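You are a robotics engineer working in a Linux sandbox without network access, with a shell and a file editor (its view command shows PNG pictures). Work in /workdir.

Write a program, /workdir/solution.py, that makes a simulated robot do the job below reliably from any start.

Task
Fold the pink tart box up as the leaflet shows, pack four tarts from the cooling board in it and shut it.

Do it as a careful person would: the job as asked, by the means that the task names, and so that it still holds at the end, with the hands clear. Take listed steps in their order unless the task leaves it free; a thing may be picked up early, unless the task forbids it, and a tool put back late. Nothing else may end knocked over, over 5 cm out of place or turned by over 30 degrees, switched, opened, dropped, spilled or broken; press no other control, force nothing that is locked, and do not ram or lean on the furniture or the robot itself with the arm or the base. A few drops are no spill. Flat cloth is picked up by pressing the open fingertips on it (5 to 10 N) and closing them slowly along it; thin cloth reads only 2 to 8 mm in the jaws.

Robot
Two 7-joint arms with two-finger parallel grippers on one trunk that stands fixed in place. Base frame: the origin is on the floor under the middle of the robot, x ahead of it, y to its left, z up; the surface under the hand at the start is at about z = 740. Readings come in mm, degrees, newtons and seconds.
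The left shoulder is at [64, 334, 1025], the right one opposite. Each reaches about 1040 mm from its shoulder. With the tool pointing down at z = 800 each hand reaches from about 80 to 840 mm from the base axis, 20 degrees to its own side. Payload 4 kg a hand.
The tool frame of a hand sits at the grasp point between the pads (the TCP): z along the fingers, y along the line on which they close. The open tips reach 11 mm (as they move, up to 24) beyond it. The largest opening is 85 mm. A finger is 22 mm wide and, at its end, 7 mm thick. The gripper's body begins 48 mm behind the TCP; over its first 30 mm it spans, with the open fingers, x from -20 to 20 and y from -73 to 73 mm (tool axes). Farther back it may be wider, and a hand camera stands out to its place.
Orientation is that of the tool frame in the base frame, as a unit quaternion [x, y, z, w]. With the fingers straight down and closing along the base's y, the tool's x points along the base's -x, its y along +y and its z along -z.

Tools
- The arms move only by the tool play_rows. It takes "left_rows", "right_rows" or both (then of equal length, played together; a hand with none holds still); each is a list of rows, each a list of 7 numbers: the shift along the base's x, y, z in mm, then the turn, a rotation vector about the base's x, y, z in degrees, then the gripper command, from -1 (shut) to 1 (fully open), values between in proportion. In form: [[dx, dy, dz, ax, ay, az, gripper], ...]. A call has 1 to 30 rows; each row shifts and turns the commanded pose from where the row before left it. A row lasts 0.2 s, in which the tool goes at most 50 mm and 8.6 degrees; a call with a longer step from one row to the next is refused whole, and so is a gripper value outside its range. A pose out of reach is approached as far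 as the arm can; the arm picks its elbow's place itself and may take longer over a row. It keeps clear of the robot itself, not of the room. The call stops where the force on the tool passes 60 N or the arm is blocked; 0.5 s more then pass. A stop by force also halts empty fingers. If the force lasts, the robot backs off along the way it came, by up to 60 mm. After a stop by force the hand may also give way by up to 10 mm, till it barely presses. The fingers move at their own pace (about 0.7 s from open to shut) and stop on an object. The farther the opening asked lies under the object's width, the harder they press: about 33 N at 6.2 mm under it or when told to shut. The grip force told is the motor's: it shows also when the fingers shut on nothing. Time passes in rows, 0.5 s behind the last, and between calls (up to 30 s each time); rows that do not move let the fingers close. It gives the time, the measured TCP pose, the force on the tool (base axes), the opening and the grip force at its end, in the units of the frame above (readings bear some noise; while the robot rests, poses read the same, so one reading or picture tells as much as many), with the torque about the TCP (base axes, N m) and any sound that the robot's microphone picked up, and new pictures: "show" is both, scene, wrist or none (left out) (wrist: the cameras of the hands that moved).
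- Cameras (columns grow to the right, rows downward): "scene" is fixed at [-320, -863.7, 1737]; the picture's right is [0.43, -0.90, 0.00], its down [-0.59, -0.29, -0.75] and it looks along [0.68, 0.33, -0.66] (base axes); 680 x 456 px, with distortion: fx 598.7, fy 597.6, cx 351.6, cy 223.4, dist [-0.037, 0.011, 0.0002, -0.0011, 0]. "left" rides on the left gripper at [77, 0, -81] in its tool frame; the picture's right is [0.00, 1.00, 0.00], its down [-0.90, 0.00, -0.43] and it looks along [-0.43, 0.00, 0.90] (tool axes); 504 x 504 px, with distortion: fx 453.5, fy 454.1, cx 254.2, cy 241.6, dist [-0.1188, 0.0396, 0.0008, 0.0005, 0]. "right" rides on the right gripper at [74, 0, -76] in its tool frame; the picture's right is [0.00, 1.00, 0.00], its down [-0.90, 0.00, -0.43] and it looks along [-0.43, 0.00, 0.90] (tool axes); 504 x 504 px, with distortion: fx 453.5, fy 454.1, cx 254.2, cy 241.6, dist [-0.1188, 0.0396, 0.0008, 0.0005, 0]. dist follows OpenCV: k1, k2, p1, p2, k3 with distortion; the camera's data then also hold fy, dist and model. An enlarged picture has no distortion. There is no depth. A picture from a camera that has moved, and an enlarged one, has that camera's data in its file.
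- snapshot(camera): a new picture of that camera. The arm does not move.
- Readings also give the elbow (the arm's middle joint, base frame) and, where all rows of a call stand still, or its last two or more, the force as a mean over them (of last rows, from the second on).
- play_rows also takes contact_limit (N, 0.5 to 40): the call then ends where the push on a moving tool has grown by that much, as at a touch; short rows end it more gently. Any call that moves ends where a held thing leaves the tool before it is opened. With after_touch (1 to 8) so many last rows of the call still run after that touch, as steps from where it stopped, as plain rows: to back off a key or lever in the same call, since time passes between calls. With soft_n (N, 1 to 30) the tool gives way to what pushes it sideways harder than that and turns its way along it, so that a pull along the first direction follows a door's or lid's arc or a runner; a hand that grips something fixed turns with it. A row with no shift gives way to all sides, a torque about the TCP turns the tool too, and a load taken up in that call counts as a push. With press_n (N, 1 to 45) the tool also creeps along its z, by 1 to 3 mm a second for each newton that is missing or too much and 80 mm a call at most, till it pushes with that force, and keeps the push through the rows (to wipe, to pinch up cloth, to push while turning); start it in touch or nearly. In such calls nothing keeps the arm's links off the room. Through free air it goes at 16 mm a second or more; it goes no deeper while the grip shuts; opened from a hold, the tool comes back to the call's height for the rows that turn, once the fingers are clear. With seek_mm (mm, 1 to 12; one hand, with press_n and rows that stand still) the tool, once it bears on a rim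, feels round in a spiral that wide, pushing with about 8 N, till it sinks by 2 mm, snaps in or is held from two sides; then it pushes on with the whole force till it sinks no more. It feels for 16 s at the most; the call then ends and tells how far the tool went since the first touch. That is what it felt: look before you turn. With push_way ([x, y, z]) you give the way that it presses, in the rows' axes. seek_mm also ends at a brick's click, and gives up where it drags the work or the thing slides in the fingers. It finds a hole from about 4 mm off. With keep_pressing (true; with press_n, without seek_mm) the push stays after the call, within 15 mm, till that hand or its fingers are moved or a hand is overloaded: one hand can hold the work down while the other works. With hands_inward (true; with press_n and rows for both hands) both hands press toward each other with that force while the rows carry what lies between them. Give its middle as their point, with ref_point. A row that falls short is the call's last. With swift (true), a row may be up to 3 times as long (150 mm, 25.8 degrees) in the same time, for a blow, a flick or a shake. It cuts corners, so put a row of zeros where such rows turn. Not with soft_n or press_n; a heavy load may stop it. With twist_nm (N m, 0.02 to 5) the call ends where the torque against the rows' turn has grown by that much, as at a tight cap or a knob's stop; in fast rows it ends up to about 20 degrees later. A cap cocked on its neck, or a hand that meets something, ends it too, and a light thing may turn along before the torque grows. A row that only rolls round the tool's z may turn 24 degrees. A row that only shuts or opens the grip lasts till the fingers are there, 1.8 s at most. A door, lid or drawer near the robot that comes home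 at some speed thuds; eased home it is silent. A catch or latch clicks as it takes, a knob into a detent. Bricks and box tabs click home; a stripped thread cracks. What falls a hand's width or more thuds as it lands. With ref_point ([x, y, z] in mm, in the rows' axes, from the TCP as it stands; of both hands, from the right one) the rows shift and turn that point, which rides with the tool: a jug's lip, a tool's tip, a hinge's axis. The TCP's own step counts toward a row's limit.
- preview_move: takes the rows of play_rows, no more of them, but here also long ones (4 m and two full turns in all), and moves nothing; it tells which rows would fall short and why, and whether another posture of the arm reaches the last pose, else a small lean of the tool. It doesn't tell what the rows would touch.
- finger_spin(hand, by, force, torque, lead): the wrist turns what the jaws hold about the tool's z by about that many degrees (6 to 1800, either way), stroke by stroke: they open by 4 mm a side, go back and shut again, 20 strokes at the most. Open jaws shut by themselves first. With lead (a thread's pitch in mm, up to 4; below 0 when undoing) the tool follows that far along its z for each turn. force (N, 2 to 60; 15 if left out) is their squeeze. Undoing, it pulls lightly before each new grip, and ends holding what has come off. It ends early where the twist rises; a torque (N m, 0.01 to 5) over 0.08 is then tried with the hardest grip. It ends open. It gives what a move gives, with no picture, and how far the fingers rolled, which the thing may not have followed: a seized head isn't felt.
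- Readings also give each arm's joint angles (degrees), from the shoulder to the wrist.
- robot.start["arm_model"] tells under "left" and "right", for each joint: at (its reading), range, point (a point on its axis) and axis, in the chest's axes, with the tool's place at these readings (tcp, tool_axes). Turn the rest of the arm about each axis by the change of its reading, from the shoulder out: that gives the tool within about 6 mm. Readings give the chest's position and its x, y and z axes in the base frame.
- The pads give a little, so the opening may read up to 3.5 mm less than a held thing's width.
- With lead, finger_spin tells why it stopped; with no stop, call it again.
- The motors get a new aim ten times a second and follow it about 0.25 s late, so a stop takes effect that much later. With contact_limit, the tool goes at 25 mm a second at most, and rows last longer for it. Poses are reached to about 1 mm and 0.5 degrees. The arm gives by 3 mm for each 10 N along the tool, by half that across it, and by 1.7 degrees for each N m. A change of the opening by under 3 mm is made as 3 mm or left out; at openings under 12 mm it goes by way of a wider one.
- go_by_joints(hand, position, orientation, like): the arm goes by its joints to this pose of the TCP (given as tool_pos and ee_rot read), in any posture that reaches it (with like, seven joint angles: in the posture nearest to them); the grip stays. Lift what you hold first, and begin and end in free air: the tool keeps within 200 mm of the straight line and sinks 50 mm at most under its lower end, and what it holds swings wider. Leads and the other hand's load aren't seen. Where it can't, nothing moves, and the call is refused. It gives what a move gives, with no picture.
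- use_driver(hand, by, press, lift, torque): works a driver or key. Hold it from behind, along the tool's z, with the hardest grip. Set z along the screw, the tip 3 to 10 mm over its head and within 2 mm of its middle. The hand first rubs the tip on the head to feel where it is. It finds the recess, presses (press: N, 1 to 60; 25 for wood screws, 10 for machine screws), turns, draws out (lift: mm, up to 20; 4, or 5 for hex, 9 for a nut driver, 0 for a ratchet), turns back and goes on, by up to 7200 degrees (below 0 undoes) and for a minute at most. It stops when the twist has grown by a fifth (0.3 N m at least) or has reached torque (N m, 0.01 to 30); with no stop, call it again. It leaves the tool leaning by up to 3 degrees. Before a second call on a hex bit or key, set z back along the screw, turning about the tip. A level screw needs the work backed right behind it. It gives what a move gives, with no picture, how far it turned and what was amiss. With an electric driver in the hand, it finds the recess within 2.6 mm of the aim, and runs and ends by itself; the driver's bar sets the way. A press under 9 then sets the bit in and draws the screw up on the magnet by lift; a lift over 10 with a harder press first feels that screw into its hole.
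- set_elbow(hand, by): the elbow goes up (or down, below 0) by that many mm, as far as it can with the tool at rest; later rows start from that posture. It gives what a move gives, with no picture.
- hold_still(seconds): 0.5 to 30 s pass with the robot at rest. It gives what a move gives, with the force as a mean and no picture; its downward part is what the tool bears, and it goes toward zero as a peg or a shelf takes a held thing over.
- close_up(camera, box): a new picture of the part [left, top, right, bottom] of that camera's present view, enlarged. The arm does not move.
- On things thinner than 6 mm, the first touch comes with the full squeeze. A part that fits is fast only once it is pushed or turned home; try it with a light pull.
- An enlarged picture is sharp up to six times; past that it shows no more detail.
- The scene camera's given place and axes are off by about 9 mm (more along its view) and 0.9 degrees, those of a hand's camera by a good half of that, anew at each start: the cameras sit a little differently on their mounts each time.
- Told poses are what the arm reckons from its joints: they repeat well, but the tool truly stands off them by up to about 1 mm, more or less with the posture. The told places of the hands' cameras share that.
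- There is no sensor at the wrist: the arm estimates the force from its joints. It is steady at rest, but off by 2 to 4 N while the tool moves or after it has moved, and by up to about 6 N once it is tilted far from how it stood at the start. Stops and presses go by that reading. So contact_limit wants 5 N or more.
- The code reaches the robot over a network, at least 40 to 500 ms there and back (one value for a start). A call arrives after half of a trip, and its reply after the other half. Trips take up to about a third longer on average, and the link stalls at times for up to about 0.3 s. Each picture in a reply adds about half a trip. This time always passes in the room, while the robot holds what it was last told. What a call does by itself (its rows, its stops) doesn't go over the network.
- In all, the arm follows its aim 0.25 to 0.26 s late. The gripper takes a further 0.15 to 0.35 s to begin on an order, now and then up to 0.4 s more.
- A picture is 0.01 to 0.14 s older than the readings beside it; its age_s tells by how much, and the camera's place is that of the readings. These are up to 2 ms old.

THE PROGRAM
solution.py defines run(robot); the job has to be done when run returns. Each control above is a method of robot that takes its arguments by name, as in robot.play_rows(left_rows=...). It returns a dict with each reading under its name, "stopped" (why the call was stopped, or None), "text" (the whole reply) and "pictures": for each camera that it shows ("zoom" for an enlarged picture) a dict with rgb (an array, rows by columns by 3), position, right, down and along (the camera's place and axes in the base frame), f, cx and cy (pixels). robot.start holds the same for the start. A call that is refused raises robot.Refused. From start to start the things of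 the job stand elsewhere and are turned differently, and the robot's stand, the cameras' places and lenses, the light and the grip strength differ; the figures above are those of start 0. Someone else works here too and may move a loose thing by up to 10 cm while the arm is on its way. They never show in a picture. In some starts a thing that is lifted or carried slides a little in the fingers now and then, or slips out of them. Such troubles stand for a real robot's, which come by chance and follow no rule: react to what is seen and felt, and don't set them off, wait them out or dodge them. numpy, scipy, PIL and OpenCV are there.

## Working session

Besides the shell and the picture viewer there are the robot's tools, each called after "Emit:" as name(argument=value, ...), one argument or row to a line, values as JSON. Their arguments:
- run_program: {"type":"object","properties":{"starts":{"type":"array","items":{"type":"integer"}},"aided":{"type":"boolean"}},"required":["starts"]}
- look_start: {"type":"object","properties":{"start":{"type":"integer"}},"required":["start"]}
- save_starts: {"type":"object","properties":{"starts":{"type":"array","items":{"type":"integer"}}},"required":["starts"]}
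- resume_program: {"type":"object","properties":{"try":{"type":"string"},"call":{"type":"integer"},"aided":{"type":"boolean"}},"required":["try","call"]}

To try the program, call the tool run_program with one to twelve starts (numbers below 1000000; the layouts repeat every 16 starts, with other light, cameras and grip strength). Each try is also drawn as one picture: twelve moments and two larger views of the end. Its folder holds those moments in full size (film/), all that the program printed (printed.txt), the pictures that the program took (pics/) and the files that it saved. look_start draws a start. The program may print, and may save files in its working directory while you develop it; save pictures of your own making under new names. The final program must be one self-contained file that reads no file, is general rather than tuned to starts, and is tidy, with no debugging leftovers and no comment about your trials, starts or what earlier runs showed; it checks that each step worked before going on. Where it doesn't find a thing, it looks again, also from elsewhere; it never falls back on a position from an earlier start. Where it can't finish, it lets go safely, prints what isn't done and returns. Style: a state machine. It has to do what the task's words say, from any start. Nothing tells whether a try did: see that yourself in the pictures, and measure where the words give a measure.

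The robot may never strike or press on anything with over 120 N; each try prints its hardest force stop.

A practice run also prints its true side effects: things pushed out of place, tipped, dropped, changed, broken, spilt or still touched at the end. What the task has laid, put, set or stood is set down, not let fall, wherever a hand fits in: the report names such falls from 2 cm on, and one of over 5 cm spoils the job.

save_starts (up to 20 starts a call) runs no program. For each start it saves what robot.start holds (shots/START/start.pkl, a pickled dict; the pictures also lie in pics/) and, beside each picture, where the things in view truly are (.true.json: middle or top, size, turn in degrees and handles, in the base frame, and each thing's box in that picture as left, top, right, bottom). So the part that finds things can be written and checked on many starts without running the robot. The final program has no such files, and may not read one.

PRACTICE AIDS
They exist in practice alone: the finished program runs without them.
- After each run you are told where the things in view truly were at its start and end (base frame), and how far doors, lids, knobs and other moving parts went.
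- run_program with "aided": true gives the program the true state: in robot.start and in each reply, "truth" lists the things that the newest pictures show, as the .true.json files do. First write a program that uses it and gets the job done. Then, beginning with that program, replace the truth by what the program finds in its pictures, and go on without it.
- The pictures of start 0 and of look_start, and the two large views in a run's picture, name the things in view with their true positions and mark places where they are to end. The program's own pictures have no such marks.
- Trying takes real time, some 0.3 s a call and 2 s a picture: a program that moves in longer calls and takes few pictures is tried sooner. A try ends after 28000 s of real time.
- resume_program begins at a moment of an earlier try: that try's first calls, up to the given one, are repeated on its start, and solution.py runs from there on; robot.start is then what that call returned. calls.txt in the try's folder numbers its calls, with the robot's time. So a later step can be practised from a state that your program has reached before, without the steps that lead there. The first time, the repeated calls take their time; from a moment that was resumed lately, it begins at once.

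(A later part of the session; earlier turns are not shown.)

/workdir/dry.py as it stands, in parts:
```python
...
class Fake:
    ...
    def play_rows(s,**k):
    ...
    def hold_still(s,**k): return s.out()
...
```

```bash
cd /workdir && sed -n 1,330p solution.py
```

```text
"""Fold the pink tart box, pack four tarts in it and shut it.

The flat blank is pushed until its right side overhangs the table's edge. One hand then holds it
down while the other folds each panel past its place, since card springs back. A hinged model of
the blank, fitted to the hand cameras' pictures, gives its place and every fold angle, and each
state of the job checks its result with that model.

Box frame: origin on the table under the middle of the base, y toward the lid, x toward the robot,
z up. Lengths are in mm, angles in degrees and forces in N.
"""
import itertools
import re
from collections import Counter, namedtuple
from contextlib import contextmanager

import cv2
import numpy as np
from scipy.spatial.transform import Rotation


class Failure(Exception):
    """A step did not work; the state machine decides whether to try it again."""


class Astray(Failure):
    """The box has to be pushed back to its place before the step is tried again."""


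# --------------------------------------------------------------------------------- geometry

def vec(*values):
    return np.array(values, float)


UP = vec(0, 0, 1)


def unit(v):
    return np.asarray(v, float) / np.linalg.norm(v)


def cos_sin(degrees):
    return np.cos(np.radians(degrees)), np.sin(np.radians(degrees))


def heading(degrees):
    return vec(*cos_sin(degrees), 0)


def bearing(v):
    return np.degrees(np.arctan2(v[1], v[0]))


def wrap(degrees):
    return (degrees + 180) % 360 - 180


def turn(rotation_vector):
    return Rotation.from_rotvec(np.array(rotation_vector, float), degrees=True).as_matrix()


def turn_vector(matrix):
    return Rotation.from_matrix(matrix).as_rotvec(degrees=True)


class Frame:
    """A level frame, given by its origin and the heading of its x axis in the base frame."""

    def __init__(self, origin=(0, 0, 0), yaw=0):
        self.origin, self.yaw, self.axes = vec(*origin), yaw, turn(UP * yaw)

    def to_base(self, points):
        return np.asarray(points, float) @ self.axes.T + self.origin

    def from_base(self, points):
        return (np.asarray(points, float) - self.origin) @ self.axes


BASE = Frame()


# --------------------------------------------------------------------------------- the blank

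CARD = 3.0  # thickness
Panel = namedtuple('Panel', 'parent hinge out length outline')


def both_halves(half):
    return half + [(-x, y) for x, y in reversed(half)]


def lay_out_panels():
    """Each panel's parent, hinge point, direction away from the hinge, length and outline."""
    def panel(parent, x, y, out, outline):
        hinge, out, outline = vec(x, y, CARD / 2), vec(*out, 0), np.array(outline, float)
        return Panel(parent, hinge, out, ((outline - hinge[:2]) @ out[:2]).max(), outline)

    def strip(parent, y, half):
        return panel(parent, 0, y, (0, np.sign(y)), both_halves(half))

    panels = {
        'base': panel(None, 0, 0, (0, 1), both_halves([(76.4, -81.5), (76.4, 81.5)])),
        'front wall': strip('base', -81.5, [(76.6, -81.5), (77.8, -88), (77.8, -124.6)]),
        'wall top': strip('front wall', -124.6, [(73.8, -124.6), (73.8, -130.8)]),
        'inner wall': strip('wall top', -130.8, [
            (73.8, -130.8), (71.3, -172.5), (59, -172.5), (57.5, -175.6), (26.5, -175.6),
            (25, -172.5)]),
        'back wall': strip('base', 81.5, [(76.4, 81.5), (76.4, 124.7)]),
        'lid': strip('back wall', 124.7, [(72, 124.7), (72, 277.7)]),
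        'flap': strip('lid', 277.7, [(67.5, 277.7), (55.8, 312.6)]),
    }
    for side, sign in (('left', -1), ('right', 1)):
        def sided(parent, x, y, out, outline):
            return panel(parent, sign * x, y, (sign * out[0], out[1]),
                         [(sign * u, v) for u, v in outline])
        wall = side + ' side'
        panels[wall] = sided('base', 76.4, 0, (1, 0), [
            (76.4, -78.2), (120, -78.2), (120, 78.2), (76.4, 78.2)])
        panels[side + ' back ear'] = sided(wall, 99, 78.2, (0, 1), [
            (79.5, 78.2), (118, 78.2), (118, 108.5), (108, 128.9), (79.5, 128.9)])
        panels[side + ' front ear'] = sided(wall, 99, -78.2, (0, -1), [
            (79.5, -78.2), (118, -78.2), (118, -115), (108, -134.5), (79.5, -134.5)])
        panels[side + ' wing'] = sided('lid', 72, 205, (1, 0), [
            (72, 130.5), (80, 132.5), (89, 139.5), (98, 151), (107.3, 170), (107.3, 257.7),
            (72, 271.2)])
    return panels


PANELS = lay_out_panels()
HINGES = [name for name in PANELS if name != 'base']


def carried_by(hinges):
    """The panels that move when these hinges turn."""
    moved = []
    for name, panel in PANELS.items():
        if name in hinges or panel.parent in moved:
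            moved.append(name)
    return moved


class Card:
    """The blank as hinged slabs: pink on both faces and not pink on the cut edges."""

    CELL, CORNER, SHAPE = 0.25, vec(-130, -185), (2040, 1040)

    def __init__(self):
        self.labels = np.zeros(self.SHAPE, np.uint8)
        rows = []
        for index, panel in enumerate(PANELS.values()):
            cells = np.round((panel.outline - self.CORNER) / self.CELL - 0.5).astype(np.int32)
            cv2.fillPoly(self.labels, [cells], index + 1)
            for a, b in zip(panel.outline, np.roll(panel.outline, -1, 0)):
                count = int(np.linalg.norm(b - a) / 4.5)
                rows += [(index, *(a + (b - a) * (k + 0.5) / count), z, *unit(b - a), 0)
                         for k in range(count) for z in (0, CARD)]
        rows = np.array(rows)
        self.owner, self.points, self.tangents = rows[:, 0].astype(int), rows[:, 1:4], rows[:, 4:]

    @staticmethod
    def placements(state):
        """Turn and shift that take each panel from the flat blank to its place."""
        placed = {}
        for name, panel in PANELS.items():
            if panel.parent is None:
                placed[name] = turn(UP * state['yaw']), vec(state['x'], state['y'], state['z'])
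            else:
                axes, shift = placed[panel.parent]
                fold = turn(vec(panel.out[1], -panel.out[0], 0) * state[name])
                placed[name] = axes @ fold, shift + axes @ (panel.hinge - fold @ panel.hinge)
        return tuple(np.array(part) for part in zip(*placed.values()))

    def edge_points(self, placements, chosen):
        axes, shifts = (part[self.owner[chosen]] for part in placements)
        return (np.einsum('nij,nj->ni', axes, self.points[chosen]) + shifts,
                np.einsum('nij,nj->ni', axes, self.tangents[chosen]))

    def label_at(self, points):
        cells = np.clip((points[:, :2] - self.CORNER) / self.CELL, 0, vec(*self.SHAPE[::-1]) - 1)
        return self.labels[cells[:, 1].astype(int), cells[:, 0].astype(int)]

    def cast(self, placements, eye, targets):
        """Whether each ray from the eye meets pink first, and how far off it meets card."""
        rays = targets - eye
        rays /= np.linalg.norm(rays, axis=1, keepdims=True)
        pink, depth = np.zeros(len(rays), bool), np.full(len(rays), np.inf)
        for label, (axes, shift) in enumerate(zip(*placements), 1):
            start, way = (eye - shift) @ axes, rays @ axes
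            near = CARD if start[2] > CARD / 2 else 0.0
            entered = None
            for z in np.linspace(near, CARD - near, 4):
                along = (z - start[2]) / np.where(np.abs(way[:, 2]) < 1e-6, 1e-6, way[:, 2])
                found = self.label_at(start + way * along[:, None])
                entered = found > 0 if entered is None else entered
                hit = (found == label) & (along > 0) & (along < depth)
                pink[hit], depth[hit] = entered[hit], along[hit]
        return pink, depth

    def contours(self, placements, view, chosen):
        """Those of the chosen edge points that part pink from the rest in a view: their indices,
        their pixels and the picture directions that point out of the pink."""
        points, tangents = self.edge_points(placements, chosen)
        sight = points - view.eye
        across = np.cross(tangents, sight)
        across *= 0.8 / (np.linalg.norm(across, axis=1, keepdims=True) + 1e-9)
        pink, depth = (part.reshape(2, -1) for part in self.cast(
            placements, view.eye, np.vstack([points - across, points + across])))
        pixels = view.project(points)
        keep = ((pink[0] != pink[1]) & (view.sample(view.clear, pixels) > 0.99)
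                & (depth.min(0) > np.linalg.norm(sight, axis=1) - 8))
        ahead = view.project(points + tangents) - pixels
        normals = ahead[:, ::-1] * (1, -1) / (np.linalg.norm(ahead, axis=1, keepdims=True) + 1e-9)
        side = ((view.project(points + across) - pixels) * normals).sum(1)
        normals *= (np.sign(side) * np.where(pink[0], 1, -1))[:, None]
        return chosen[keep], pixels[keep], normals[keep]


# --------------------------------------------------------------------------------- seeing

OFF_PICTURE = -9999.0


class View:
    """One picture, its camera and how pink each pixel is."""

    def __init__(self, camera, picture, hidden=()):
        self.camera, self.picture = camera, picture
        self.told_axes = np.array([picture[key] for key in ('right', 'down', 'along')], float).T
        self.eye, self.axes = vec(*picture['position']), self.told_axes
        self.rgb = cv2.GaussianBlur(np.asarray(picture['rgb'], np.float32), (0, 0), 0.7)
        red, green, blue = cv2.split(self.rgb)
        total = red + green + blue + 30
        tint = (red + blue - 2 * green) / total
        counts, steps = np.histogram(tint[total > 150], 24, (-0.06, 0.045))
        neutral = float(steps[np.convolve(counts, (1, 2, 1), 'same').argmax()] + 0.002)
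        self.pinkness = (tint - neutral) * total
        self.pink = np.clip((tint - neutral - 0.02) / 0.05, 0, 1)
        self.clear = np.zeros(total.shape, np.float32)
        self.clear[4:-4, 4:-4] = 1
        for corners in hidden:
            pixels = self.project(corners, 25)
            if (pixels != OFF_PICTURE).all():
                cv2.fillConvexPoly(self.clear, cv2.convexHull(np.round(pixels).astype(np.int32)), 0)
        self.evidence = (2 * self.pink - 1) * self.clear

    def mount(self, state):
        """Take in the camera's offsets from its told place."""
        offsets = [state.get((self.camera, k), 0) for k in range(6)]
        self.eye = self.picture['position'] + self.told_axes @ offsets[:3]
        self.axes = self.told_axes @ turn(offsets[3:])

    def project(self, points, widest=1.0):
        local = (points - self.eye) @ self.axes
        flat = local[..., :2] / np.maximum(local[..., 2:], 1e-3)
        x, y = flat[..., 0], flat[..., 1]
        k1, k2, p1, p2, k3 = self.picture.get('dist', np.zeros(5))
        r2 = np.minimum(x * x + y * y, 1.0)
        scale = 1 + r2 * (k1 + r2 * (k2 + r2 * k3))
        u = x * scale + 2 * p1 * x * y + p2 * (r2 + 2 * x * x)
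        v = y * scale + 2 * p2 * x * y + p1 * (r2 + 2 * y * y)
        pixels = np.stack([self.picture['f'] * u + self.picture['cx'],
                           self.picture.get('fy', self.picture['f']) * v + self.picture['cy']], -1)
        return np.where((x * x + y * y < widest)[..., None], pixels, OFF_PICTURE)

    @staticmethod
    def sample(image, pixels):
        """The image's values at these pixels, zero outside it."""
        if pixels.size == 0:
            return np.zeros(pixels.shape[:-1] + image.shape[2:])
        grid = pixels.astype(np.float32)
        values = cv2.remap(image, grid if grid.ndim == 3 else grid[None], None, cv2.INTER_LINEAR)
        return values if grid.ndim == 3 else values[0]


def level_grid(frame, xs, ys, z=0.0):
    """Base frame points of a level grid; its rows run along the frame's x."""
    x, y = np.meshgrid(xs, ys)
    return frame.to_base(np.stack([x, y, np.full(x.shape, float(z))], -1))


class Sight:
    """What is known of the box's place, its fold angles and the cameras' mounts. Each entry of
    unsure gives ranges of angles for hinges that have to be searched for together."""

    def __init__(self, table_height):
        self.card = Card()
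        self.state = {'x': 0.0, 'y': 0.0, 'z': table_height, 'yaw': 0.0,
                      **{name: 0.0 for name in HINGES}}
        self.unsure = ()

    @property
    def box(self):
        return Frame([self.state[key] for key in 'xyz'], self.state['yaw'])

    def measure(self, view, reach, panels=tuple(PANELS)):
        """Pair the model's contours with the steps in pinkness up to reach pixels away."""
        view.mount(self.state)
        wanted = np.array([name in panels for name in PANELS])[self.card.owner]
        chosen, pixels, normals = self.card.contours(
            Card.placements(self.state), view, np.flatnonzero(wanted))
        offsets = np.arange(-reach - 1.5, reach + 1.6, 0.5)
        line = pixels[:, None] + normals[:, None] * offsets[:, None]
        amount, share = view.sample(view.pinkness, line), view.sample(view.pink, line)
        drop, offsets = amount[:, :-4] - amount[:, 4:], offsets[2:-2]
        merit = ((share[:, :-4] - share[:, 4:] + drop / 60)
                 * np.exp(-0.5 * (offsets / (0.8 * reach)) ** 2))
        best = offsets[merit.argmax(1)][:, None]
        weights = np.maximum(drop, 0) ** 2 * (np.abs(offsets - best) <= 1.5) + 1e-9
        shift = (weights * offsets).sum(1) / weights.sum(1)
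        found = merit.max(1, initial=0) > 0.3
        return chosen[found], (pixels + normals * shift[:, None])[found], normals[found], len(found)

    def misfit(self, state, views, pairs):
        placements, parts = Card.placements(state), []
        for view, (chosen, pixels, normals, _) in zip(views, pairs):
            view.mount(state)
            points = self.card.edge_points(placements, chosen)[0]
            parts.append(((view.project(points) - pixels) * normals).sum(1))
        return np.concatenate(parts)

    def fit(self, views, spreads, reaches=(10, 6, 3, 2)):
        """Adjust the named parts of the state, each held to its present value by its spread.
        Returns for each view the share of the model's contour that is found in place."""
        names = list(spreads)
        prior = np.array([self.state.setdefault(name, 0.0) for name in names])
        stiffness = np.array([spreads[name] for name in names], float) ** -2
        for reach in reaches:
            pairs = [self.measure(view, reach) for view in views]
            errors = self.misfit(self.state, views, pairs)
            slopes = np.stack([
```

```bash
cd /workdir && ls runs | tail -14; ls runs/088_start225 | head; wc -l runs/088_start225/calls.txt; tail -n 130 runs/088_start225/calls.txt | cut -c1-200 | head -130
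```

```text
087_start218
087_start219
088_start220
088_start221
088_start222
088_start223
088_start224
088_start225
088_start226
088_start227
088_start228
088_start229
088_start230
088_start231
calls.txt
film
film.png
pics
printed.txt
solution.py
523 runs/088_start225/calls.txt
394 667.7 s play_rows
395 667.8 s snapshot
396 669.4 s play_rows
397 671.0 s play_rows
398 672.6 s play_rows
399 674.1 s play_rows
400 674.2 s preview_move
401 675.8 s set_elbow
402 680.2 s play_rows
403 680.2 s snapshot
404 683.2 s play_rows
405 683.3 s snapshot
406 684.4 s preview_move
407 686.4 s play_rows
408 686.4 s snapshot
409 686.6 s preview_move
410 687.8 s play_rows
411 687.9 s snapshot
412 689.1 s play_rows
413 689.2 s snapshot
414 691.1 s play_rows
415 693.8 s play_rows
416 695.1 s hold_still
417 696.5 s play_rows
418 696.5 s snapshot
419 699.8 s play_rows
420 699.9 s snapshot
421 702.7 s play_rows
422 702.8 s snapshot
423 704.4 s play_rows
424 706.0 s play_rows
425 707.6 s play_rows
426 709.1 s play_rows
427 709.2 s preview_move
428 711.3 s set_elbow
429 713.5 s play_rows
430 713.5 s snapshot
431 716.4 s play_rows
432 716.5 s snapshot
433 717.5 s preview_move
434 719.6 s play_rows
435 719.7 s snapshot
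436 719.9 s preview_move
437 721.2 s play_rows
438 721.3 s snapshot
439 722.6 s play_rows
440 722.7 s snapshot
441 724.5 s play_rows
442 726.9 s play_rows
443 728.2 s hold_still
444 729.6 s play_rows
445 729.7 s snapshot
446 733.7 s play_rows
447 733.8 s snapshot
448 736.1 s play_rows
449 736.2 s snapshot
450 737.8 s play_rows
451 739.4 s play_rows
452 741.0 s play_rows
453 742.5 s play_rows
454 742.6 s preview_move
455 745.3 s play_rows
456 745.4 s snapshot
457 748.2 s play_rows
458 748.3 s snapshot
459 749.1 s preview_move
460 751.1 s play_rows
461 751.1 s snapshot
462 751.3 s preview_move
463 752.5 s play_rows
464 752.6 s snapshot
465 753.8 s play_rows
466 753.9 s snapshot
467 755.8 s play_rows
468 758.3 s play_rows
469 759.6 s hold_still
470 761.4 s play_rows
471 762.9 s play_rows
472 763.0 s snapshot
473 765.2 s play_rows
474 765.3 s snapshot
475 768.0 s play_rows
476 768.1 s snapshot
477 769.7 s play_rows
478 771.3 s play_rows
479 772.8 s play_rows
480 774.4 s play_rows
481 774.5 s preview_move
482 776.5 s play_rows
483 776.5 s snapshot
484 779.0 s play_rows
485 779.1 s preview_move
486 781.4 s play_rows
487 783.6 s play_rows
488 785.2 s play_rows
489 786.3 s play_rows
490 789.7 s play_rows
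491 792.3 s play_rows
492 794.2 s play_rows
493 795.4 s play_rows
494 798.4 s play_rows
495 799.4 s play_rows
496 800.4 s play_rows
497 802.0 s play_rows
498 805.1 s play_rows
499 806.1 s play_rows
500 807.3 s play_rows
501 809.3 s play_rows
502 811.6 s play_rows
503 814.9 s play_rows
504 816.2 s play_rows
505 817.6 s play_rows
506 823.2 s hold_still
507 824.1 s play_rows
508 825.7 s play_rows
509 829.1 s play_rows
510 830.1 s play_rows
511 830.2 s preview_move
512 831.7 s play_rows
513 831.8 s snapshot
514 840.8 s preview_move
515 842.2 s play_rows
516 843.3 s play_rows
517 846.3 s play_rows
518 847.6 s play_rows
519 848.6 s play_rows
520 848.7 s preview_move
521 850.0 s play_rows
522 850.0 s snapshot
523 861.6 s play_rows
```

```bash
cd /workdir && cat grips.py | head -50; cat gx.py | head -60; cat exp_grip.py | head -60
```

```text
import glob,re,sys
for f in sorted(sum([glob.glob(f'runs/{g}_start*/log.txt') for g in sys.argv[1:]],[])):
    L=open(f).read().splitlines();out=[]
    for i,l in enumerate(L):
        if re.match(r'\d+ t\d+ touches:\d+<pick_tart',l) and 'STOP' not in l:
            seq=[]
            for m in L[i+1:i+22]:
                if m.startswith('FAIL'): seq.append('FAIL');break
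                if 'check_box' in m or 'set_down' in m: break
                g=re.search(r' ([LR])\d+ tip.*? w([\d.]+)g([\d.]+)',m)
                if g and 'rise' not in m: seq.append((g[1] if not seq else '')+f'{float(g[2]):.0f}/{float(g[3]):.0f}'+('!' if 'left the tool' in m else ''))
            out.append(' '.join(seq))
    print(f.split('/')[1],' | '.join(out))
import sys;sys.path.insert(0,'/workdir')
from devrun import *
class G:
    def __init__(s,robot):
        s.robot=robot;p=s.p=Proxy(robot);j=s.j=Dev(p);p.job=j
        j.stand_aside();j.picture('scene');T=p.tbox();j.state.update(x=T.origin[0],y=T.origin[1],yaw=T.yaw)
        j.picture_of(j.right,np.mean([t['centre'] for t in p.tarts],0),450)
        j.tarts=[vec(*t['centre'][:2],766.5) for t in p.tarts];s.arm=j.right;s.f=open('res.txt','w');s.sg=1
    def out(s,*a): print(*a,file=s.f,flush=True)
    def tarts(s,opening=70):
        j,arm=s.j,s.arm
        for top in j.tarts:
            _,a,axes=j.grasp(top)
            if a is not arm: continue
            s.pose=pose=j.tart_pose(top,axes,opening);arm.travel(BASE,backed(pose,70));arm.move(BASE,[pose,PAUSE],step=10)
            yield top
            s.mv([70,70]);arm.settle();arm.move(BASE,[backed(pose,70)])
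    def mv(s,way,wiggle=0,**k):
        rows=[]
        for w in way: s.sg=-s.sg;rows.append([0,0,wiggle*s.sg,0,0,0,w/42.6-1])
        s.t0=s.arm.readings['clock'];r=s.arm.note(s.robot.play_rows(right_rows=rows,**k));s.arm.opening=way[-1];s.r=r
        return s.rd(r)
    def rd(s,r): return f"{r['clock']-s.t0:.2f}:{r['right_width']:.1f}/{r['right_finger_force']:.0f}"+('!' if r.get('stopped') else '')
    def poll(s,T):
        out=[];last=None
        while True:
            r=s.robot.preview_move(right_rows=[[0,0,0,0,0,0,s.arm.opening/42.6-1]]) if s.cheap else s.robot.snapshot(camera='right')
            if 'right_width' not in r: s.out('keys',list(r));s.cheap=False;continue
            s.arm.readings.update(r);now=(r['right_width'],r['right_finger_force'])
            if last is None or abs(now[0]-last[0])>.5 or abs(now[1]-last[1])>2: out.append(s.rd(r));last=now
            if r['clock']-s.t0>T: return ' '.join(out)
    cheap=True
import sys;sys.path.insert(0,'/workdir')
from devrun import *
PROCS={'45.5':[45.5]*3,'48':[48]*3,'49.3':[49.3]*3,'r47.5':[58,54,51,47.5,47.5,47.5]}
def run(robot):
    p=Proxy(robot);j=Dev(p);p.job=j
    j.stand_aside();j.picture('scene');T=p.tbox();j.state.update(x=T.origin[0],y=T.origin[1],yaw=T.yaw)
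    j.picture_of(j.right,np.mean([t['centre'] for t in p.tarts],0),450)
    j.tarts=[vec(*t['centre'][:2],766.5) for t in p.tarts];arm=j.right
    def rd(): return f"{arm.read('width'):.1f}/{arm.read('finger_force'):.1f}"
    def mv(way):
        rows=[[0]*6+[w/42.6-1] for w in way];r=arm.note(p.play_rows(right_rows=rows));arm.opening=way[-1]
        return rd()+('!' if r['stopped'] else '')
    f=open('res.txt','w')
    for top,(name,proc) in zip(j.tarts,PROCS.items()):
        _,a,axes=j.grasp(top)
        if a is not arm: continue
        pose=j.tart_pose(top,axes,70);arm.travel(BASE,backed(pose,70));arm.move(BASE,[pose,PAUSE],step=10)
        out=[]
        for k in range(10):
            out.append(mv(proc));mv([70,70])
        print(name,'w0',arm.read('width'),' '.join(out),file=f,flush=True)
        arm.settle();arm.move(BASE,[backed(pose,70)])
```

```bash
cd /workdir && for f in $(find runs -maxdepth 2 -name res.txt | sort); do echo "$f $(wc -l < $f)"; head -8 $f | cut -c1-260; done | head -90
```

```text
runs/079_start32/res.txt 4
45.5 w0 70.5 46.8/2.4 46.5/2.6 40.8/11.6 46.5/1.5 45.9/2.1 46.5/2.0 46.5/1.1 46.5/1.5 45.9/1.7 46.8/2.0
48 w0 69.9 48.3/1.0 48.9/1.4 48.3/1.5 48.3/0.9 48.9/1.7 48.3/1.4 49.2/1.6 48.3/1.8 48.3/0.8 48.3/1.3
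49.3 w0 69.6 49.5/0.6 50.1/1.0 50.1/0.1! 50.1/0.5! 49.2/0.5 49.5/1.1 50.1/0.5 49.2/0.9! 49.5/0.5 49.5/0.3
r47.5 w0 70.5 48.3/1.3 47.7/2.2 48.0/1.4 48.0/1.5 48.0/1.5 48.0/1.4 48.0/1.3 48.0/1.7 48.0/1.8 48.0/2.0
runs/079_start37/res.txt 4
45.5 w0 70.0 47.2/3.4! 46.3/0.7! 45.2/2.0 45.2/1.9 46.1/0.8! 46.3/0.4! 44.8/1.9 46.1/1.2! 45.2/1.5 45.2/1.7
48 w0 70.4 48.4/1.6 48.9/1.0! 47.6/1.1 47.6/0.9 47.6/1.8 47.2/1.9 47.6/1.6 48.4/0.7! 48.4/0.4! 47.6/1.4
49.3 w0 69.6 48.4/1.4 49.6/0.5 48.4/1.9 49.6/0.8 48.4/1.6 48.4/1.8 49.6/0.7 49.6/0.9 49.1/1.0 49.1/1.2
r47.5 w0 69.6 48.0/0.7! 47.2/1.4 47.2/1.5 46.8/1.6 48.0/0.4! 46.8/1.7 47.2/1.1 46.8/2.3 47.2/1.0 47.2/1.3
runs/079_start38/res.txt 4
45.5 w0 69.9 46.8/2.5 46.8/2.8 46.8/2.6 46.8/2.6 46.8/2.5 46.8/2.4 46.8/2.1 46.3/2.8 46.8/3.0 46.8/2.5
48 w0 70.5 48.9/1.4 48.9/1.7 48.9/1.3 48.9/1.0! 48.4/1.5 48.9/1.2 48.4/1.7 48.4/0.9 48.4/1.3 48.9/1.0!
49.3 w0 69.7 49.9/1.0 49.9/0.9 49.9/0.6! 49.9/0.9! 49.7/1.2 49.9/0.9 49.7/1.1 49.9/1.2 49.9/0.9 49.9/0.6
r47.5 w0 69.9 48.1/1.4 48.1/1.4 48.1/1.4 48.1/1.4 48.1/1.5 48.1/0.9 48.1/1.1 48.1/1.5 48.1/1.2 48.1/1.3
runs/079_start43/res.txt 4
45.5 w0 70.4 46.8/2.2 46.8/3.0 46.8/2.7 46.8/2.9 46.8/2.7 46.8/2.7 46.8/2.2 46.8/2.4 46.8/2.7 46.8/2.6
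48 w0 70.4 48.4/1.4 48.8/6.9 48.4/2.0 49.2/1.7 48.8/1.1 48.8/0.8 42.8/8.5 48.8/1.6 48.8/1.4 48.4/0.7!
49.3 w0 70.0 49.6/1.1 59.2/0.0! 49.6/0.4 52.8/0.0! 50.0/0.5! 49.6/1.0 49.6/0.4! 50.0/0.7 49.6/0.7! 50.0/1.0
r47.5 w0 70.4 48.4/1.8 48.8/1.5 47.6/2.1 48.0/2.3 48.0/1.8 48.0/1.7 48.4/1.6 48.0/2.1 48.0/1.5 48.0/1.3
runs/079_start44/res.txt 4
45.5 w0 70.4 46.7/2.6 47.1/2.5 46.7/2.6 47.1/2.2 47.1/3.1 47.1/2.7 47.1/3.2 47.1/2.7 46.7/3.4 46.7/2.1
48 w0 69.9 48.3/1.8 48.8/1.3 48.3/1.6 49.2/1.4 48.8/1.7 54.5/1.3! 48.8/1.5 48.3/0.9! 48.3/0.5! 46.5/17.4
49.3 w0 69.7 49.9/1.0! 49.9/1.1 49.7/0.4 49.7/0.3 49.9/1.0 49.7/1.2 49.9/1.1 49.9/1.7 58.9/0.1! 49.9/0.9
r47.5 w0 69.9 48.3/1.4 48.3/1.6 48.3/1.6 48.3/1.8 48.1/0.7 48.1/1.5 48.3/1.9 48.1/1.2 48.1/1.5 48.1/1.6
```

```bash
cd /workdir && python grips.py 084 086 | cut -c1-330 | head -40; grep -n "class Arm" -A135 solution.py | sed -n 1,150p
```

```text
084_start64 R48/2 48/1 48/2 48/2 48/1 | R48/2 48/1 48/2 48/2 48/1 | R48/1 48/2 48/2 48/2 48/1 | R48/2 48/2 48/1 48/1 48/2
084_start66 L49/2 48/1 48/1 48/1 48/1 | L48/2 48/1 48/1 48/1 48/1 | L48/2 48/2 48/1 48/2 48/1 | L48/2 48/1 48/2 48/1 48/1
084_start67 R48/2! 48/2 48/1 48/1 48/1 | R48/0! 48/1 48/1 48/1 48/1 | R56/1! 48/1 48/2 48/1 48/1 | R47/2 47/2 47/2 47/2 47/1
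084_start68 R48/0! 48/1 48/1 48/1 48/1 | R47/2 47/2 47/2 47/2 47/1 | R49/3! 48/1 48/1 48/2 48/2 | R57/0! 48/2 48/1 48/1 48/1
084_start70 R49/1 48/1 48/1 48/1 48/1 | R48/2 48/1 48/1 48/1 48/2 | R48/2 48/1 48/1 48/1 48/1 | R48/1 48/1 48/1 48/1 48/1
084_start71 
084_start73 R48/2 48/2 48/2 48/2 48/2 | R48/1! 48/1 48/1 48/1 48/1 | R48/2 48/2 48/2 48/2 48/2 | R49/1! 49/1 49/1 49/2 49/1
084_start75 R48/2 48/1 48/2 48/1 48/2 | R48/2 48/2 48/2 48/1 48/2 | R48/2 48/1 48/1 48/1 48/1 | R48/2 48/1 48/1 48/1 48/2
084_start76 R46/3 46/2 46/2 46/3 46/3 | R48/0! 48/0 48/1 48/0 48/1 | R48/1! 48/1 48/1 48/1 48/1 | R48/1 47/0 58/0 FAIL | R46/2 46/2 46/1 46/2 46/2
084_start77 R48/2 48/2 48/2 48/2 48/1 | R47/2 47/1 47/1 47/2 47/1 | R51/9! 44/4 44/5 44/4 44/4 44/5 | R48/0! 48/2 48/1 48/1 48/1
084_start78 R48/2 48/1 48/1 48/1 48/2 | R48/2 48/2 48/2 48/1 48/2 | R48/1 48/1 48/1 48/1 48/2 | R48/2 48/2 48/1 48/2 48/1
084_start79 L46/3 46/2 46/2 46/2 46/3 | L46/3 46/2 46/2 46/2 46/3 | L46/3 46/2 46/3 46/2 46/2 | L48/0! 48/1 48/1 48/1 48/1
086_start103 R47/2 46/2 46/1 46/2 46/2 | R48/1! 48/1 48/1 48/1 48/1 | R46/4! 48/1 48/2 48/2 48/2 | R47/3 46/2 46/2 46/2 46/2
086_start80 R47/2 47/1 47/2 47/2 47/2 | R48/2 48/2 48/1 48/2 48/2 | R48/2 48/1 48/2 48/2 48/1 | R48/2 48/2 48/1 48/2 48/1
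086_start81 R48/1! 48/1 48/1 48/1 48/1 | R47/2 47/2 47/2 47/2 47/2 | R48/3! 48/1 48/1 48/2 48/1 | R53/2! 45/4 45/4 45/3 45/3 45/4
086_start82 L48/2 48/2 48/1 48/1 48/1 | L48/1 48/2 48/1 48/1 48/1 | L48/1 48/1 48/1 48/2 48/1 | L48/2 48/2 48/2 48/2 48/2
086_start83 R48/1 85/0 48/1 48/1 48/1 48/1 | R48/2! 48/2 48/1 48/1 48/1 | R48/2 48/2 48/1 48/1 48/2 48/1 | R48/1 48/1 48/1 48/1 48/1
086_start84 R48/2 48/1 48/2 48/1 48/1 | R48/1! 48/1 48/1 48/1 48/1 | R48/1! 48/2 48/2 48/1 48/1 | R48/2 48/1 48/1 48/1 48/2
086_start85 R47/2 47/2 47/2 47/2 47/2 | R47/3 47/2 47/2 47/2 47/2 | R47/2 47/2 47/2 47/2 47/2 | R46/2 46/2 46/2 46/2 46/2
086_start87 R49/2 48/1 48/1 48/0 48/1 | R48/2 48/2 48/1 48/1 48/1 | R48/1 48/2 48/1 48/2 48/2 | R48/2 48/2 48/2 48/1 48/2
086_start88 R46/3 46/3 46/2 46/2 46/2 | R46/2 46/2 46/2 46/2 46/2 | R48/2! 48/1 48/1 48/1 48/1 | R46/2 46/3 46/2 46/2 46/3
086_start90 R52/2! 47/1 47/1 47/2 47/1 | R50/5! 48/1 48/2 48/1 48/1 | R47/2 47/2 47/2 47/1 47/1 | R47/2 47/1 47/2 47/2 47/2
086_start91 R50/3! 48/2 48/1 48/2 48/2 | R47/2 47/1 47/2 47/1 47/2 | R49/3! 48/2 48/2 48/2 48/1 | R48/1! 48/1 48/1 48/1 48/2
086_start93 R48/2 48/2 48/1 48/1 48/2 48/2 | R48/2 48/1 48/1 48/1 48/1 | R48/1 48/1 48/1 48/1 48/1 | R48/2 48/1 48/2 48/1 48/1
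622:class Arm:
623-    """One arm. Its poses are given in a level frame of the caller's choice. check_load is called
624-    when the robot reports that a held thing has left the fingers."""
625-
626-    def __init__(self, robot, readings, side, check_load):
627-        self.robot, self.readings, self.side, self.check_load = robot, readings, side, check_load
628-        model, chest = readings['arm_model'][side], np.array(readings['chest axes'], float)
629-        self.shoulder = readings['chest position'] + vec(*model['point'][1]) @ chest
630-        self.roll_sense = np.sign(vec(*model['axis'][6]) @ model['tool_axes'][2])
631-        self.opening = min(self.read('width'), WIDE)
632-        self.other, self.holding, self.clicks = None, None, 0
633-        self.settle()
634-
635-    def read(self, name):
636-        return self.readings[f'{self.side}_{name}']
637-
638-    def pose(self, frame=BASE):
639-        """The measured pose."""
640-        axes = Rotation.from_quat(self.read('ee_rot')).as_matrix()
641-        return Pose(frame.from_base(self.read('tool_pos')), frame.axes.T @ axes, self.read('width'))
642-
643-    def force(self, frame):
644-        return vec(*self.read('force')) @ frame.axes
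645-
646-    def settle(self):
647-        """Count further rows from the measured pose; right only in free air or after a stop."""
648-        self.position, self.axes, _ = self.pose()
649-
650-    def note(self, reply):
651-        self.readings.update(reply)
652-        self.clicks += ''.join(re.findall('heard:.*', reply['text'])).count('click')
653-        return reply
654-
655-    def wait(self, seconds):
656-        self.note(self.robot.hold_still(seconds=seconds))
657-
658-    def links(self):
659-        """Points along the upper arm and the forearm."""
660-        elbow, wrist = vec(*self.read('elbow')), backed(self.pose(), WRIST).position
661-        return np.vstack([np.linspace(self.shoulder, elbow, 12), np.linspace(elbow, wrist, 9)])
662-
663-    def strain(self, frame, poses, farthest=FARTHEST):
664-        """By how much the wrist would be too near to the shoulder, too far from it, or too near to
665-        the other arm: to its column, and to its links while it holds the card."""
666-        wrists = frame.to_base([backed(pose, WRIST).position for pose in poses])
667-        spans = np.linalg.norm(wrists - self.shoulder, axis=1)
668-        lacks = [0, NEAREST - spans.min(), spans.max() - farthest,
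669-                 COLUMN - np.linalg.norm((wrists - self.other.shoulder)[:, :2], axis=1).min()]
670-        if self.other.holding:
671-            lacks.append(LINK - np.linalg.norm(wrists[:, None] - self.other.links(), axis=2).min())
672-        return max(lacks)
673-
674-    def homeward(self, frame, point):
675-        """The heading from a point toward the shoulder."""
676-        return bearing(frame.from_base(self.shoulder) - point)
677-
678-    def stance(self, frame, points, tilts, headings, camera=None):
679-        """Tool axes with which the fingertips reach all these points. The tilts and the headings
680-        of the lean are each given as (wanted, least, most)."""
681-        def cost(lean):
682-            axes = tool(*lean, camera)
683-            poses = [backed(Pose(vec(*point), axes), TIP) for point in points]
684-            return (abs(lean[0] - tilts[0]) + 0.4 * abs(lean[1] - headings[0])
685-                    + 3 * self.strain(frame, poses))
686-
687-        leans = itertools.product(np.arange(tilts[1], tilts[2] + 1, 2),
688-                                  np.arange(headings[1], headings[2] + 1, 5))
689-        return tool(*min([(tilts[0], headings[0]), *leans], key=cost), camera)
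690-
691-    def rows_to(self, goals):
692-        """The rows that lead from the commanded pose through these base frame poses."""
693-        starts = [Pose(self.position, self.axes), *goals]
694-        rows = [[*(goal.position - start.position), *turn_vector(goal.axes @ start.axes.T),
695-                 np.clip(goal.opening / 42.6 - 1, -1, 1)] for start, goal in zip(starts, goals)]
696-        return {self.side + '_rows': np.array(rows).tolist()}
697-
698-    def move(self, frame, way, step=45.0, swing=8.0, **options):
699-        """Go through these poses in straight rows. Returns whether a touch ended the move."""
700-        self.holding = None
701-        goals, (position, axes, opening) = [], (self.position, self.axes, self.opening)
702-        for pose in way:
703-            shift = np.zeros(3) if pose.position is None else frame.to_base(pose.position) - position
704-            spin = np.zeros(3) if pose.axes is None else turn_vector(frame.axes @ pose.axes @ axes.T)
705-            opening = opening if pose.opening is None else pose.opening
706-            count = int(max(np.linalg.norm(shift) / step, np.linalg.norm(spin) / swing) - 1e-6) + 1
707-            goals += [Pose(position + shift * k / count, turn(spin * k / count) @ axes, opening)
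708-                      for k in range(1, count + 1)]
709-            position, axes, _ = goals[-1]
710-        rows, done = self.rows_to(goals[:30]), min(len(goals), 30)
711-        reply = self.note(self.robot.play_rows(**rows, **options))
712-        self.position, self.axes, self.opening = goals[done - 1]
713-        stop = reply['stopped'] or ''
714-        short = any('out of reach' in key for key in reply)
715-        if stop or short:
716-            self.settle()
717-        if 'left the tool' in stop:
718-            done = int(re.search(r'row (\d+)', stop).group(1))
719-            self.opening = goals[done - 1].opening
720-            self.check_load(self)
721-        elif 'as much as was asked' in stop:
722-            return True
723-        elif stop or short:
724-            raise Failure(f'the {self.side} arm stopped: {stop or "out of reach"}')
725-        return bool(goals[done:]) and self.move(BASE, goals[done:], step, swing, **options)
726-
727-    def touches(self, frame, pose, limit, step=45.0):
728-        """Go slowly to a pose and return whether something is in the way. A stop that leaves no
729-        force behind is an error of the force estimate."""
730-        before = self.force(BASE)
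731-        for _ in range(8):
732-            if not self.move(frame, [pose], step, contact_limit=limit):
733-                return False
734-            if np.linalg.norm(self.force(BASE) - before) > 0.55 * limit:
735-                break
736-            if np.linalg.norm(self.pose(frame).position - pose.position) < 5:
737-                return self.move(frame, [pose])
738-        return True
739-
740-    def roll_of(self, pose):
741-        """The tool's roll from where its camera faces away from the shoulder."""
742-        out = backed(pose, WRIST).position - self.shoulder
743-        across = np.cross(UP, out) @ pose.axes
744-        return np.degrees(np.arctan2(-across[0], -across[1]))
745-
746-    def route(self, frame, goal):
747-        """Base frame poses from here to the goal that roll the way which keeps the last joint in
748-        its range, and that pass round the shoulder."""
749-        self.settle()
750-        start, end = Pose(self.position, self.axes), in_base(frame, goal)
751-        normal = np.cross(start.axes[:, 2], end.axes[:, 2])
752-        sine = np.linalg.norm(normal) + 1e-12
753-        tilt = normal / sine * np.degrees(np.arctan2(sine, start.axes[:, 2] @ end.axes[:, 2]))
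754-        twist = turn_vector((turn(tilt) @ start.axes).T @ end.axes)[2]
755-        joint = self.roll_sense * self.read('joint angles')[6]
756-        needed = self.roll_of(end) - joint - wrap(self.roll_of(start) - joint)
757-        twist = needed + wrap(twist - needed)
```

```bash
cd /workdir && cat > ex1.py <<'EOF'
def run(robot):
    s = robot.start
    print({k: s[k] for k in s if k.endswith('width') or k.endswith('force') or k.endswith('tool_pos') or k == 'clock'})
    r = robot.snapshot(camera='right')
    for t in (r.get('truth') or [])[:14]:
        if 'tart' in str(t.get('name')) and 'box' not in str(t.get('name')):
            print(str(t)[:400])
EOF
cp ex1.py solution.py
```

```text
(no output)
```

Emit:
resume_program(
  try="088_start225",
  call=467,
  aided=true,
)

```text
start 225: the program ran to its end; ended at 756 s after 1 calls; force stops 0; side effects: none; picture: runs/090_start225/film.png
truly, at the start (base frame, mm): pink tart box middle [614.0, -383.0, 741.0], turned 117.0 degrees; tart middle [832.0, -213.0, 759.0], turned 148.0 degrees; pink tart box inside top [612.0, -384.0, 743.0], turned 117.0 degrees; tart middle [912.0, -236.0, 759.0], turned 111.0 degrees; tart middle [752.0, -190.0, 759.0], turned -175.0 degrees; tart middle [992.0, -259.0, 759.0], turned 74.0 degrees; pink tart box back wall middle [522.0, -430.0, 741.0], turned to -0.0 degrees (shut 90.0, open 0.0); pink tart box right back ear middle [478.0, -343.0, 741.0], turned to 0.0 degrees (shut 90.0, open 0.0); pink tart box lid middle [435.0, -476.0, 741.0], turned to 0.0 degrees (shut 90.0, open 0.0); pink tart box right lid wing middle [392.0, -398.0, 741.0], turned to 0.0 degrees (shut 90.0, open 0.0); pink tart box right side middle [569.0, -296.0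, 741.0], turned to 0.0 degrees (shut 90.0, open 0.0); pink tart box left back ear middle [568.0, -517.0, 741.0], turned to 0.0 degrees (shut 90.0, open 0.0); pink tart box left lid wing middle [474.0, -555.0, 741.0], turned to 0.0 degrees (shut 90.0, open 0.0); pink tart box lid flap middle [352.0, -519.0, 741.0], turned to 0.0 degrees (shut 90.0, open 0.0); juice cup middle [647.0, 180.0, 758.0], turned -45.0 degrees; pink tart box left side middle [659.0, -470.0, 741.0], turned to 0.0 degrees (shut 90.0, open 0.0)
truly, at the end (base frame, mm): pink tart box middle [536.0, -300.0, 741.0], turned 132.0 degrees; tart middle [540.0, -253.0, 752.0], turned -136.0 degrees; pink tart box inside top [535.0, -301.0, 743.0], turned 132.0 degrees; tart middle [533.0, -344.0, 752.0], turned 10.0 degrees; tart middle [582.0, -304.0, 752.0], turned 65.0 degrees; tart middle [754.0, -184.0, 759.0], turned -176.0 degrees; cooling board middle [872.0, -221.0, 745.0], turned 73.0 degrees; pink tart box front wall middle [597.0, -245.0, 763.0], turned to 89.4 degrees (shut 90.0, open 0.0); pink tart box wall top middle [595.0, -247.0, 785.0], turned to 83.2 degrees (shut 90.0, open 0.0); pink tart box right side middle [485.0, -243.0, 763.0], turned to 90.1 degrees (shut 90.0, open 0.0); pink tart box right back ear middle [444.0, -314.0, 763.0], turned to 90.3 degrees (shut 90.0, open 0.0); pink tart box left side middle [588.0, -357.0, 763.0], turned to 89.8 degrees (shut 90.0, open 0.0); spindle cap middle [771.0, 64.0, 748.0], turned -45.0 degrees; pink tart box right lid wing middle [365.0, -359.0, 831.0], turned to 94.5 degrees (shut 90.0, open 0.0); pink tart box back wall middle [464.0, -366.0, 755.0], turned to 39.9 degrees (shut 90.0, open 0.0); juice strainer middle [711.0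, 117.0, 753.0], turned -45.0 degrees
truly, parts that move: pink tart box back wall turns from 90 (shut) to 0 (open) degrees: -0 at the start, -0 to 89.8 on the way, 39.9 at the end; pink tart box right back ear turns from 90 (shut) to 0 (open) degrees: 0 at the start, -60.9 to 158 on the way, 90.3 at the end; pink tart box lid turns from 90 (shut) to 0 (open) degrees: 0 at the start, -2.4 to 0.2 on the way, -1.3 at the end; pink tart box right lid wing turns from 90 (shut) to 0 (open) degrees: 0 at the start, 0 to 159.4 on the way, 94.5 at the end; pink tart box right side turns from 90 (shut) to 0 (open) degrees: 0 at the start, 0 to 155.2 on the way, 90.1 at the end; pink tart box left back ear turns from 90 (shut) to 0 (open) degrees: 0 at the start, -66.7 to 157.6 on the way, 91 at the end; pink tart box left lid wing turns from 90 (shut) to 0 (open) degrees: 0 at the start, 0 to 164.4 on the way, 96.5 at the end; pink tart box lid flap turns from 90 (shut) to 0 (open) degrees: 0 at the start, 0 to 109 on the way, 60.1 at the end
{'clock': 755.8, 'left_tool_pos': [450.5, -116.3, 888.8], 'left_force': [0.2, -3.0, -0.6], 'left_width': 85.3, 'left_finger_force': 0.0, 'right_tool_pos': [752.2, -184.6, 776.7], 'right_force': [0.5, 0.8, -1.1], 'right_width': 69.5, 'right_finger_force': 0.0}
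{'name': 'tart', 'centre': [540.0, -253.0, 752.0], 'size': [53.0, 53.0, 18.0], 'yaw': -136.0, 'tilt': 0, 'foot_top_z': [743.0, 761.0]}
{'name': 'tart', 'centre': [533.0, -344.0, 752.0], 'size': [53.0, 53.0, 18.0], 'yaw': 10.0, 'tilt': 0, 'foot_top_z': [743.0, 761.0]}
{'name': 'tart', 'centre': [582.0, -304.0, 752.0], 'size': [53.0, 53.0, 18.0], 'yaw': 65.0, 'tilt': 0, 'foot_top_z': [743.0, 761.0]}
{'name': 'tart', 'centre': [754.0, -184.0, 759.0], 'size': [53.0, 53.0, 18.0], 'yaw': -176.0, 'tilt': 0, 'foot_top_z': [750.0, 768.0]}
```

```bash
cd /workdir && cat > ex1.py <<'EOF'
def run(robot):
    t0 = robot.start['clock']
    def show(tag, r):
        print(tag, f"t{r['clock']-t0:.2f} w{r['right_width']} g{r['right_finger_force']} F{r['right_force']} p{r['right_tool_pos']}", r['stopped'])
        return r
    def rows(ws): return [[0]*6+[w/42.6-1] for w in ws]
    r = show('grip', robot.play_rows(right_rows=rows([58, 54, 51, 47.5, 47.5, 47.5])))
    print(r['text'][:900])
    show('wait', robot.hold_still(seconds=0.7))
    for k in range(6):
        show('wait', robot.hold_still(seconds=0.5))
EOF
cp ex1.py solution.py
```

```text
(no output)
```

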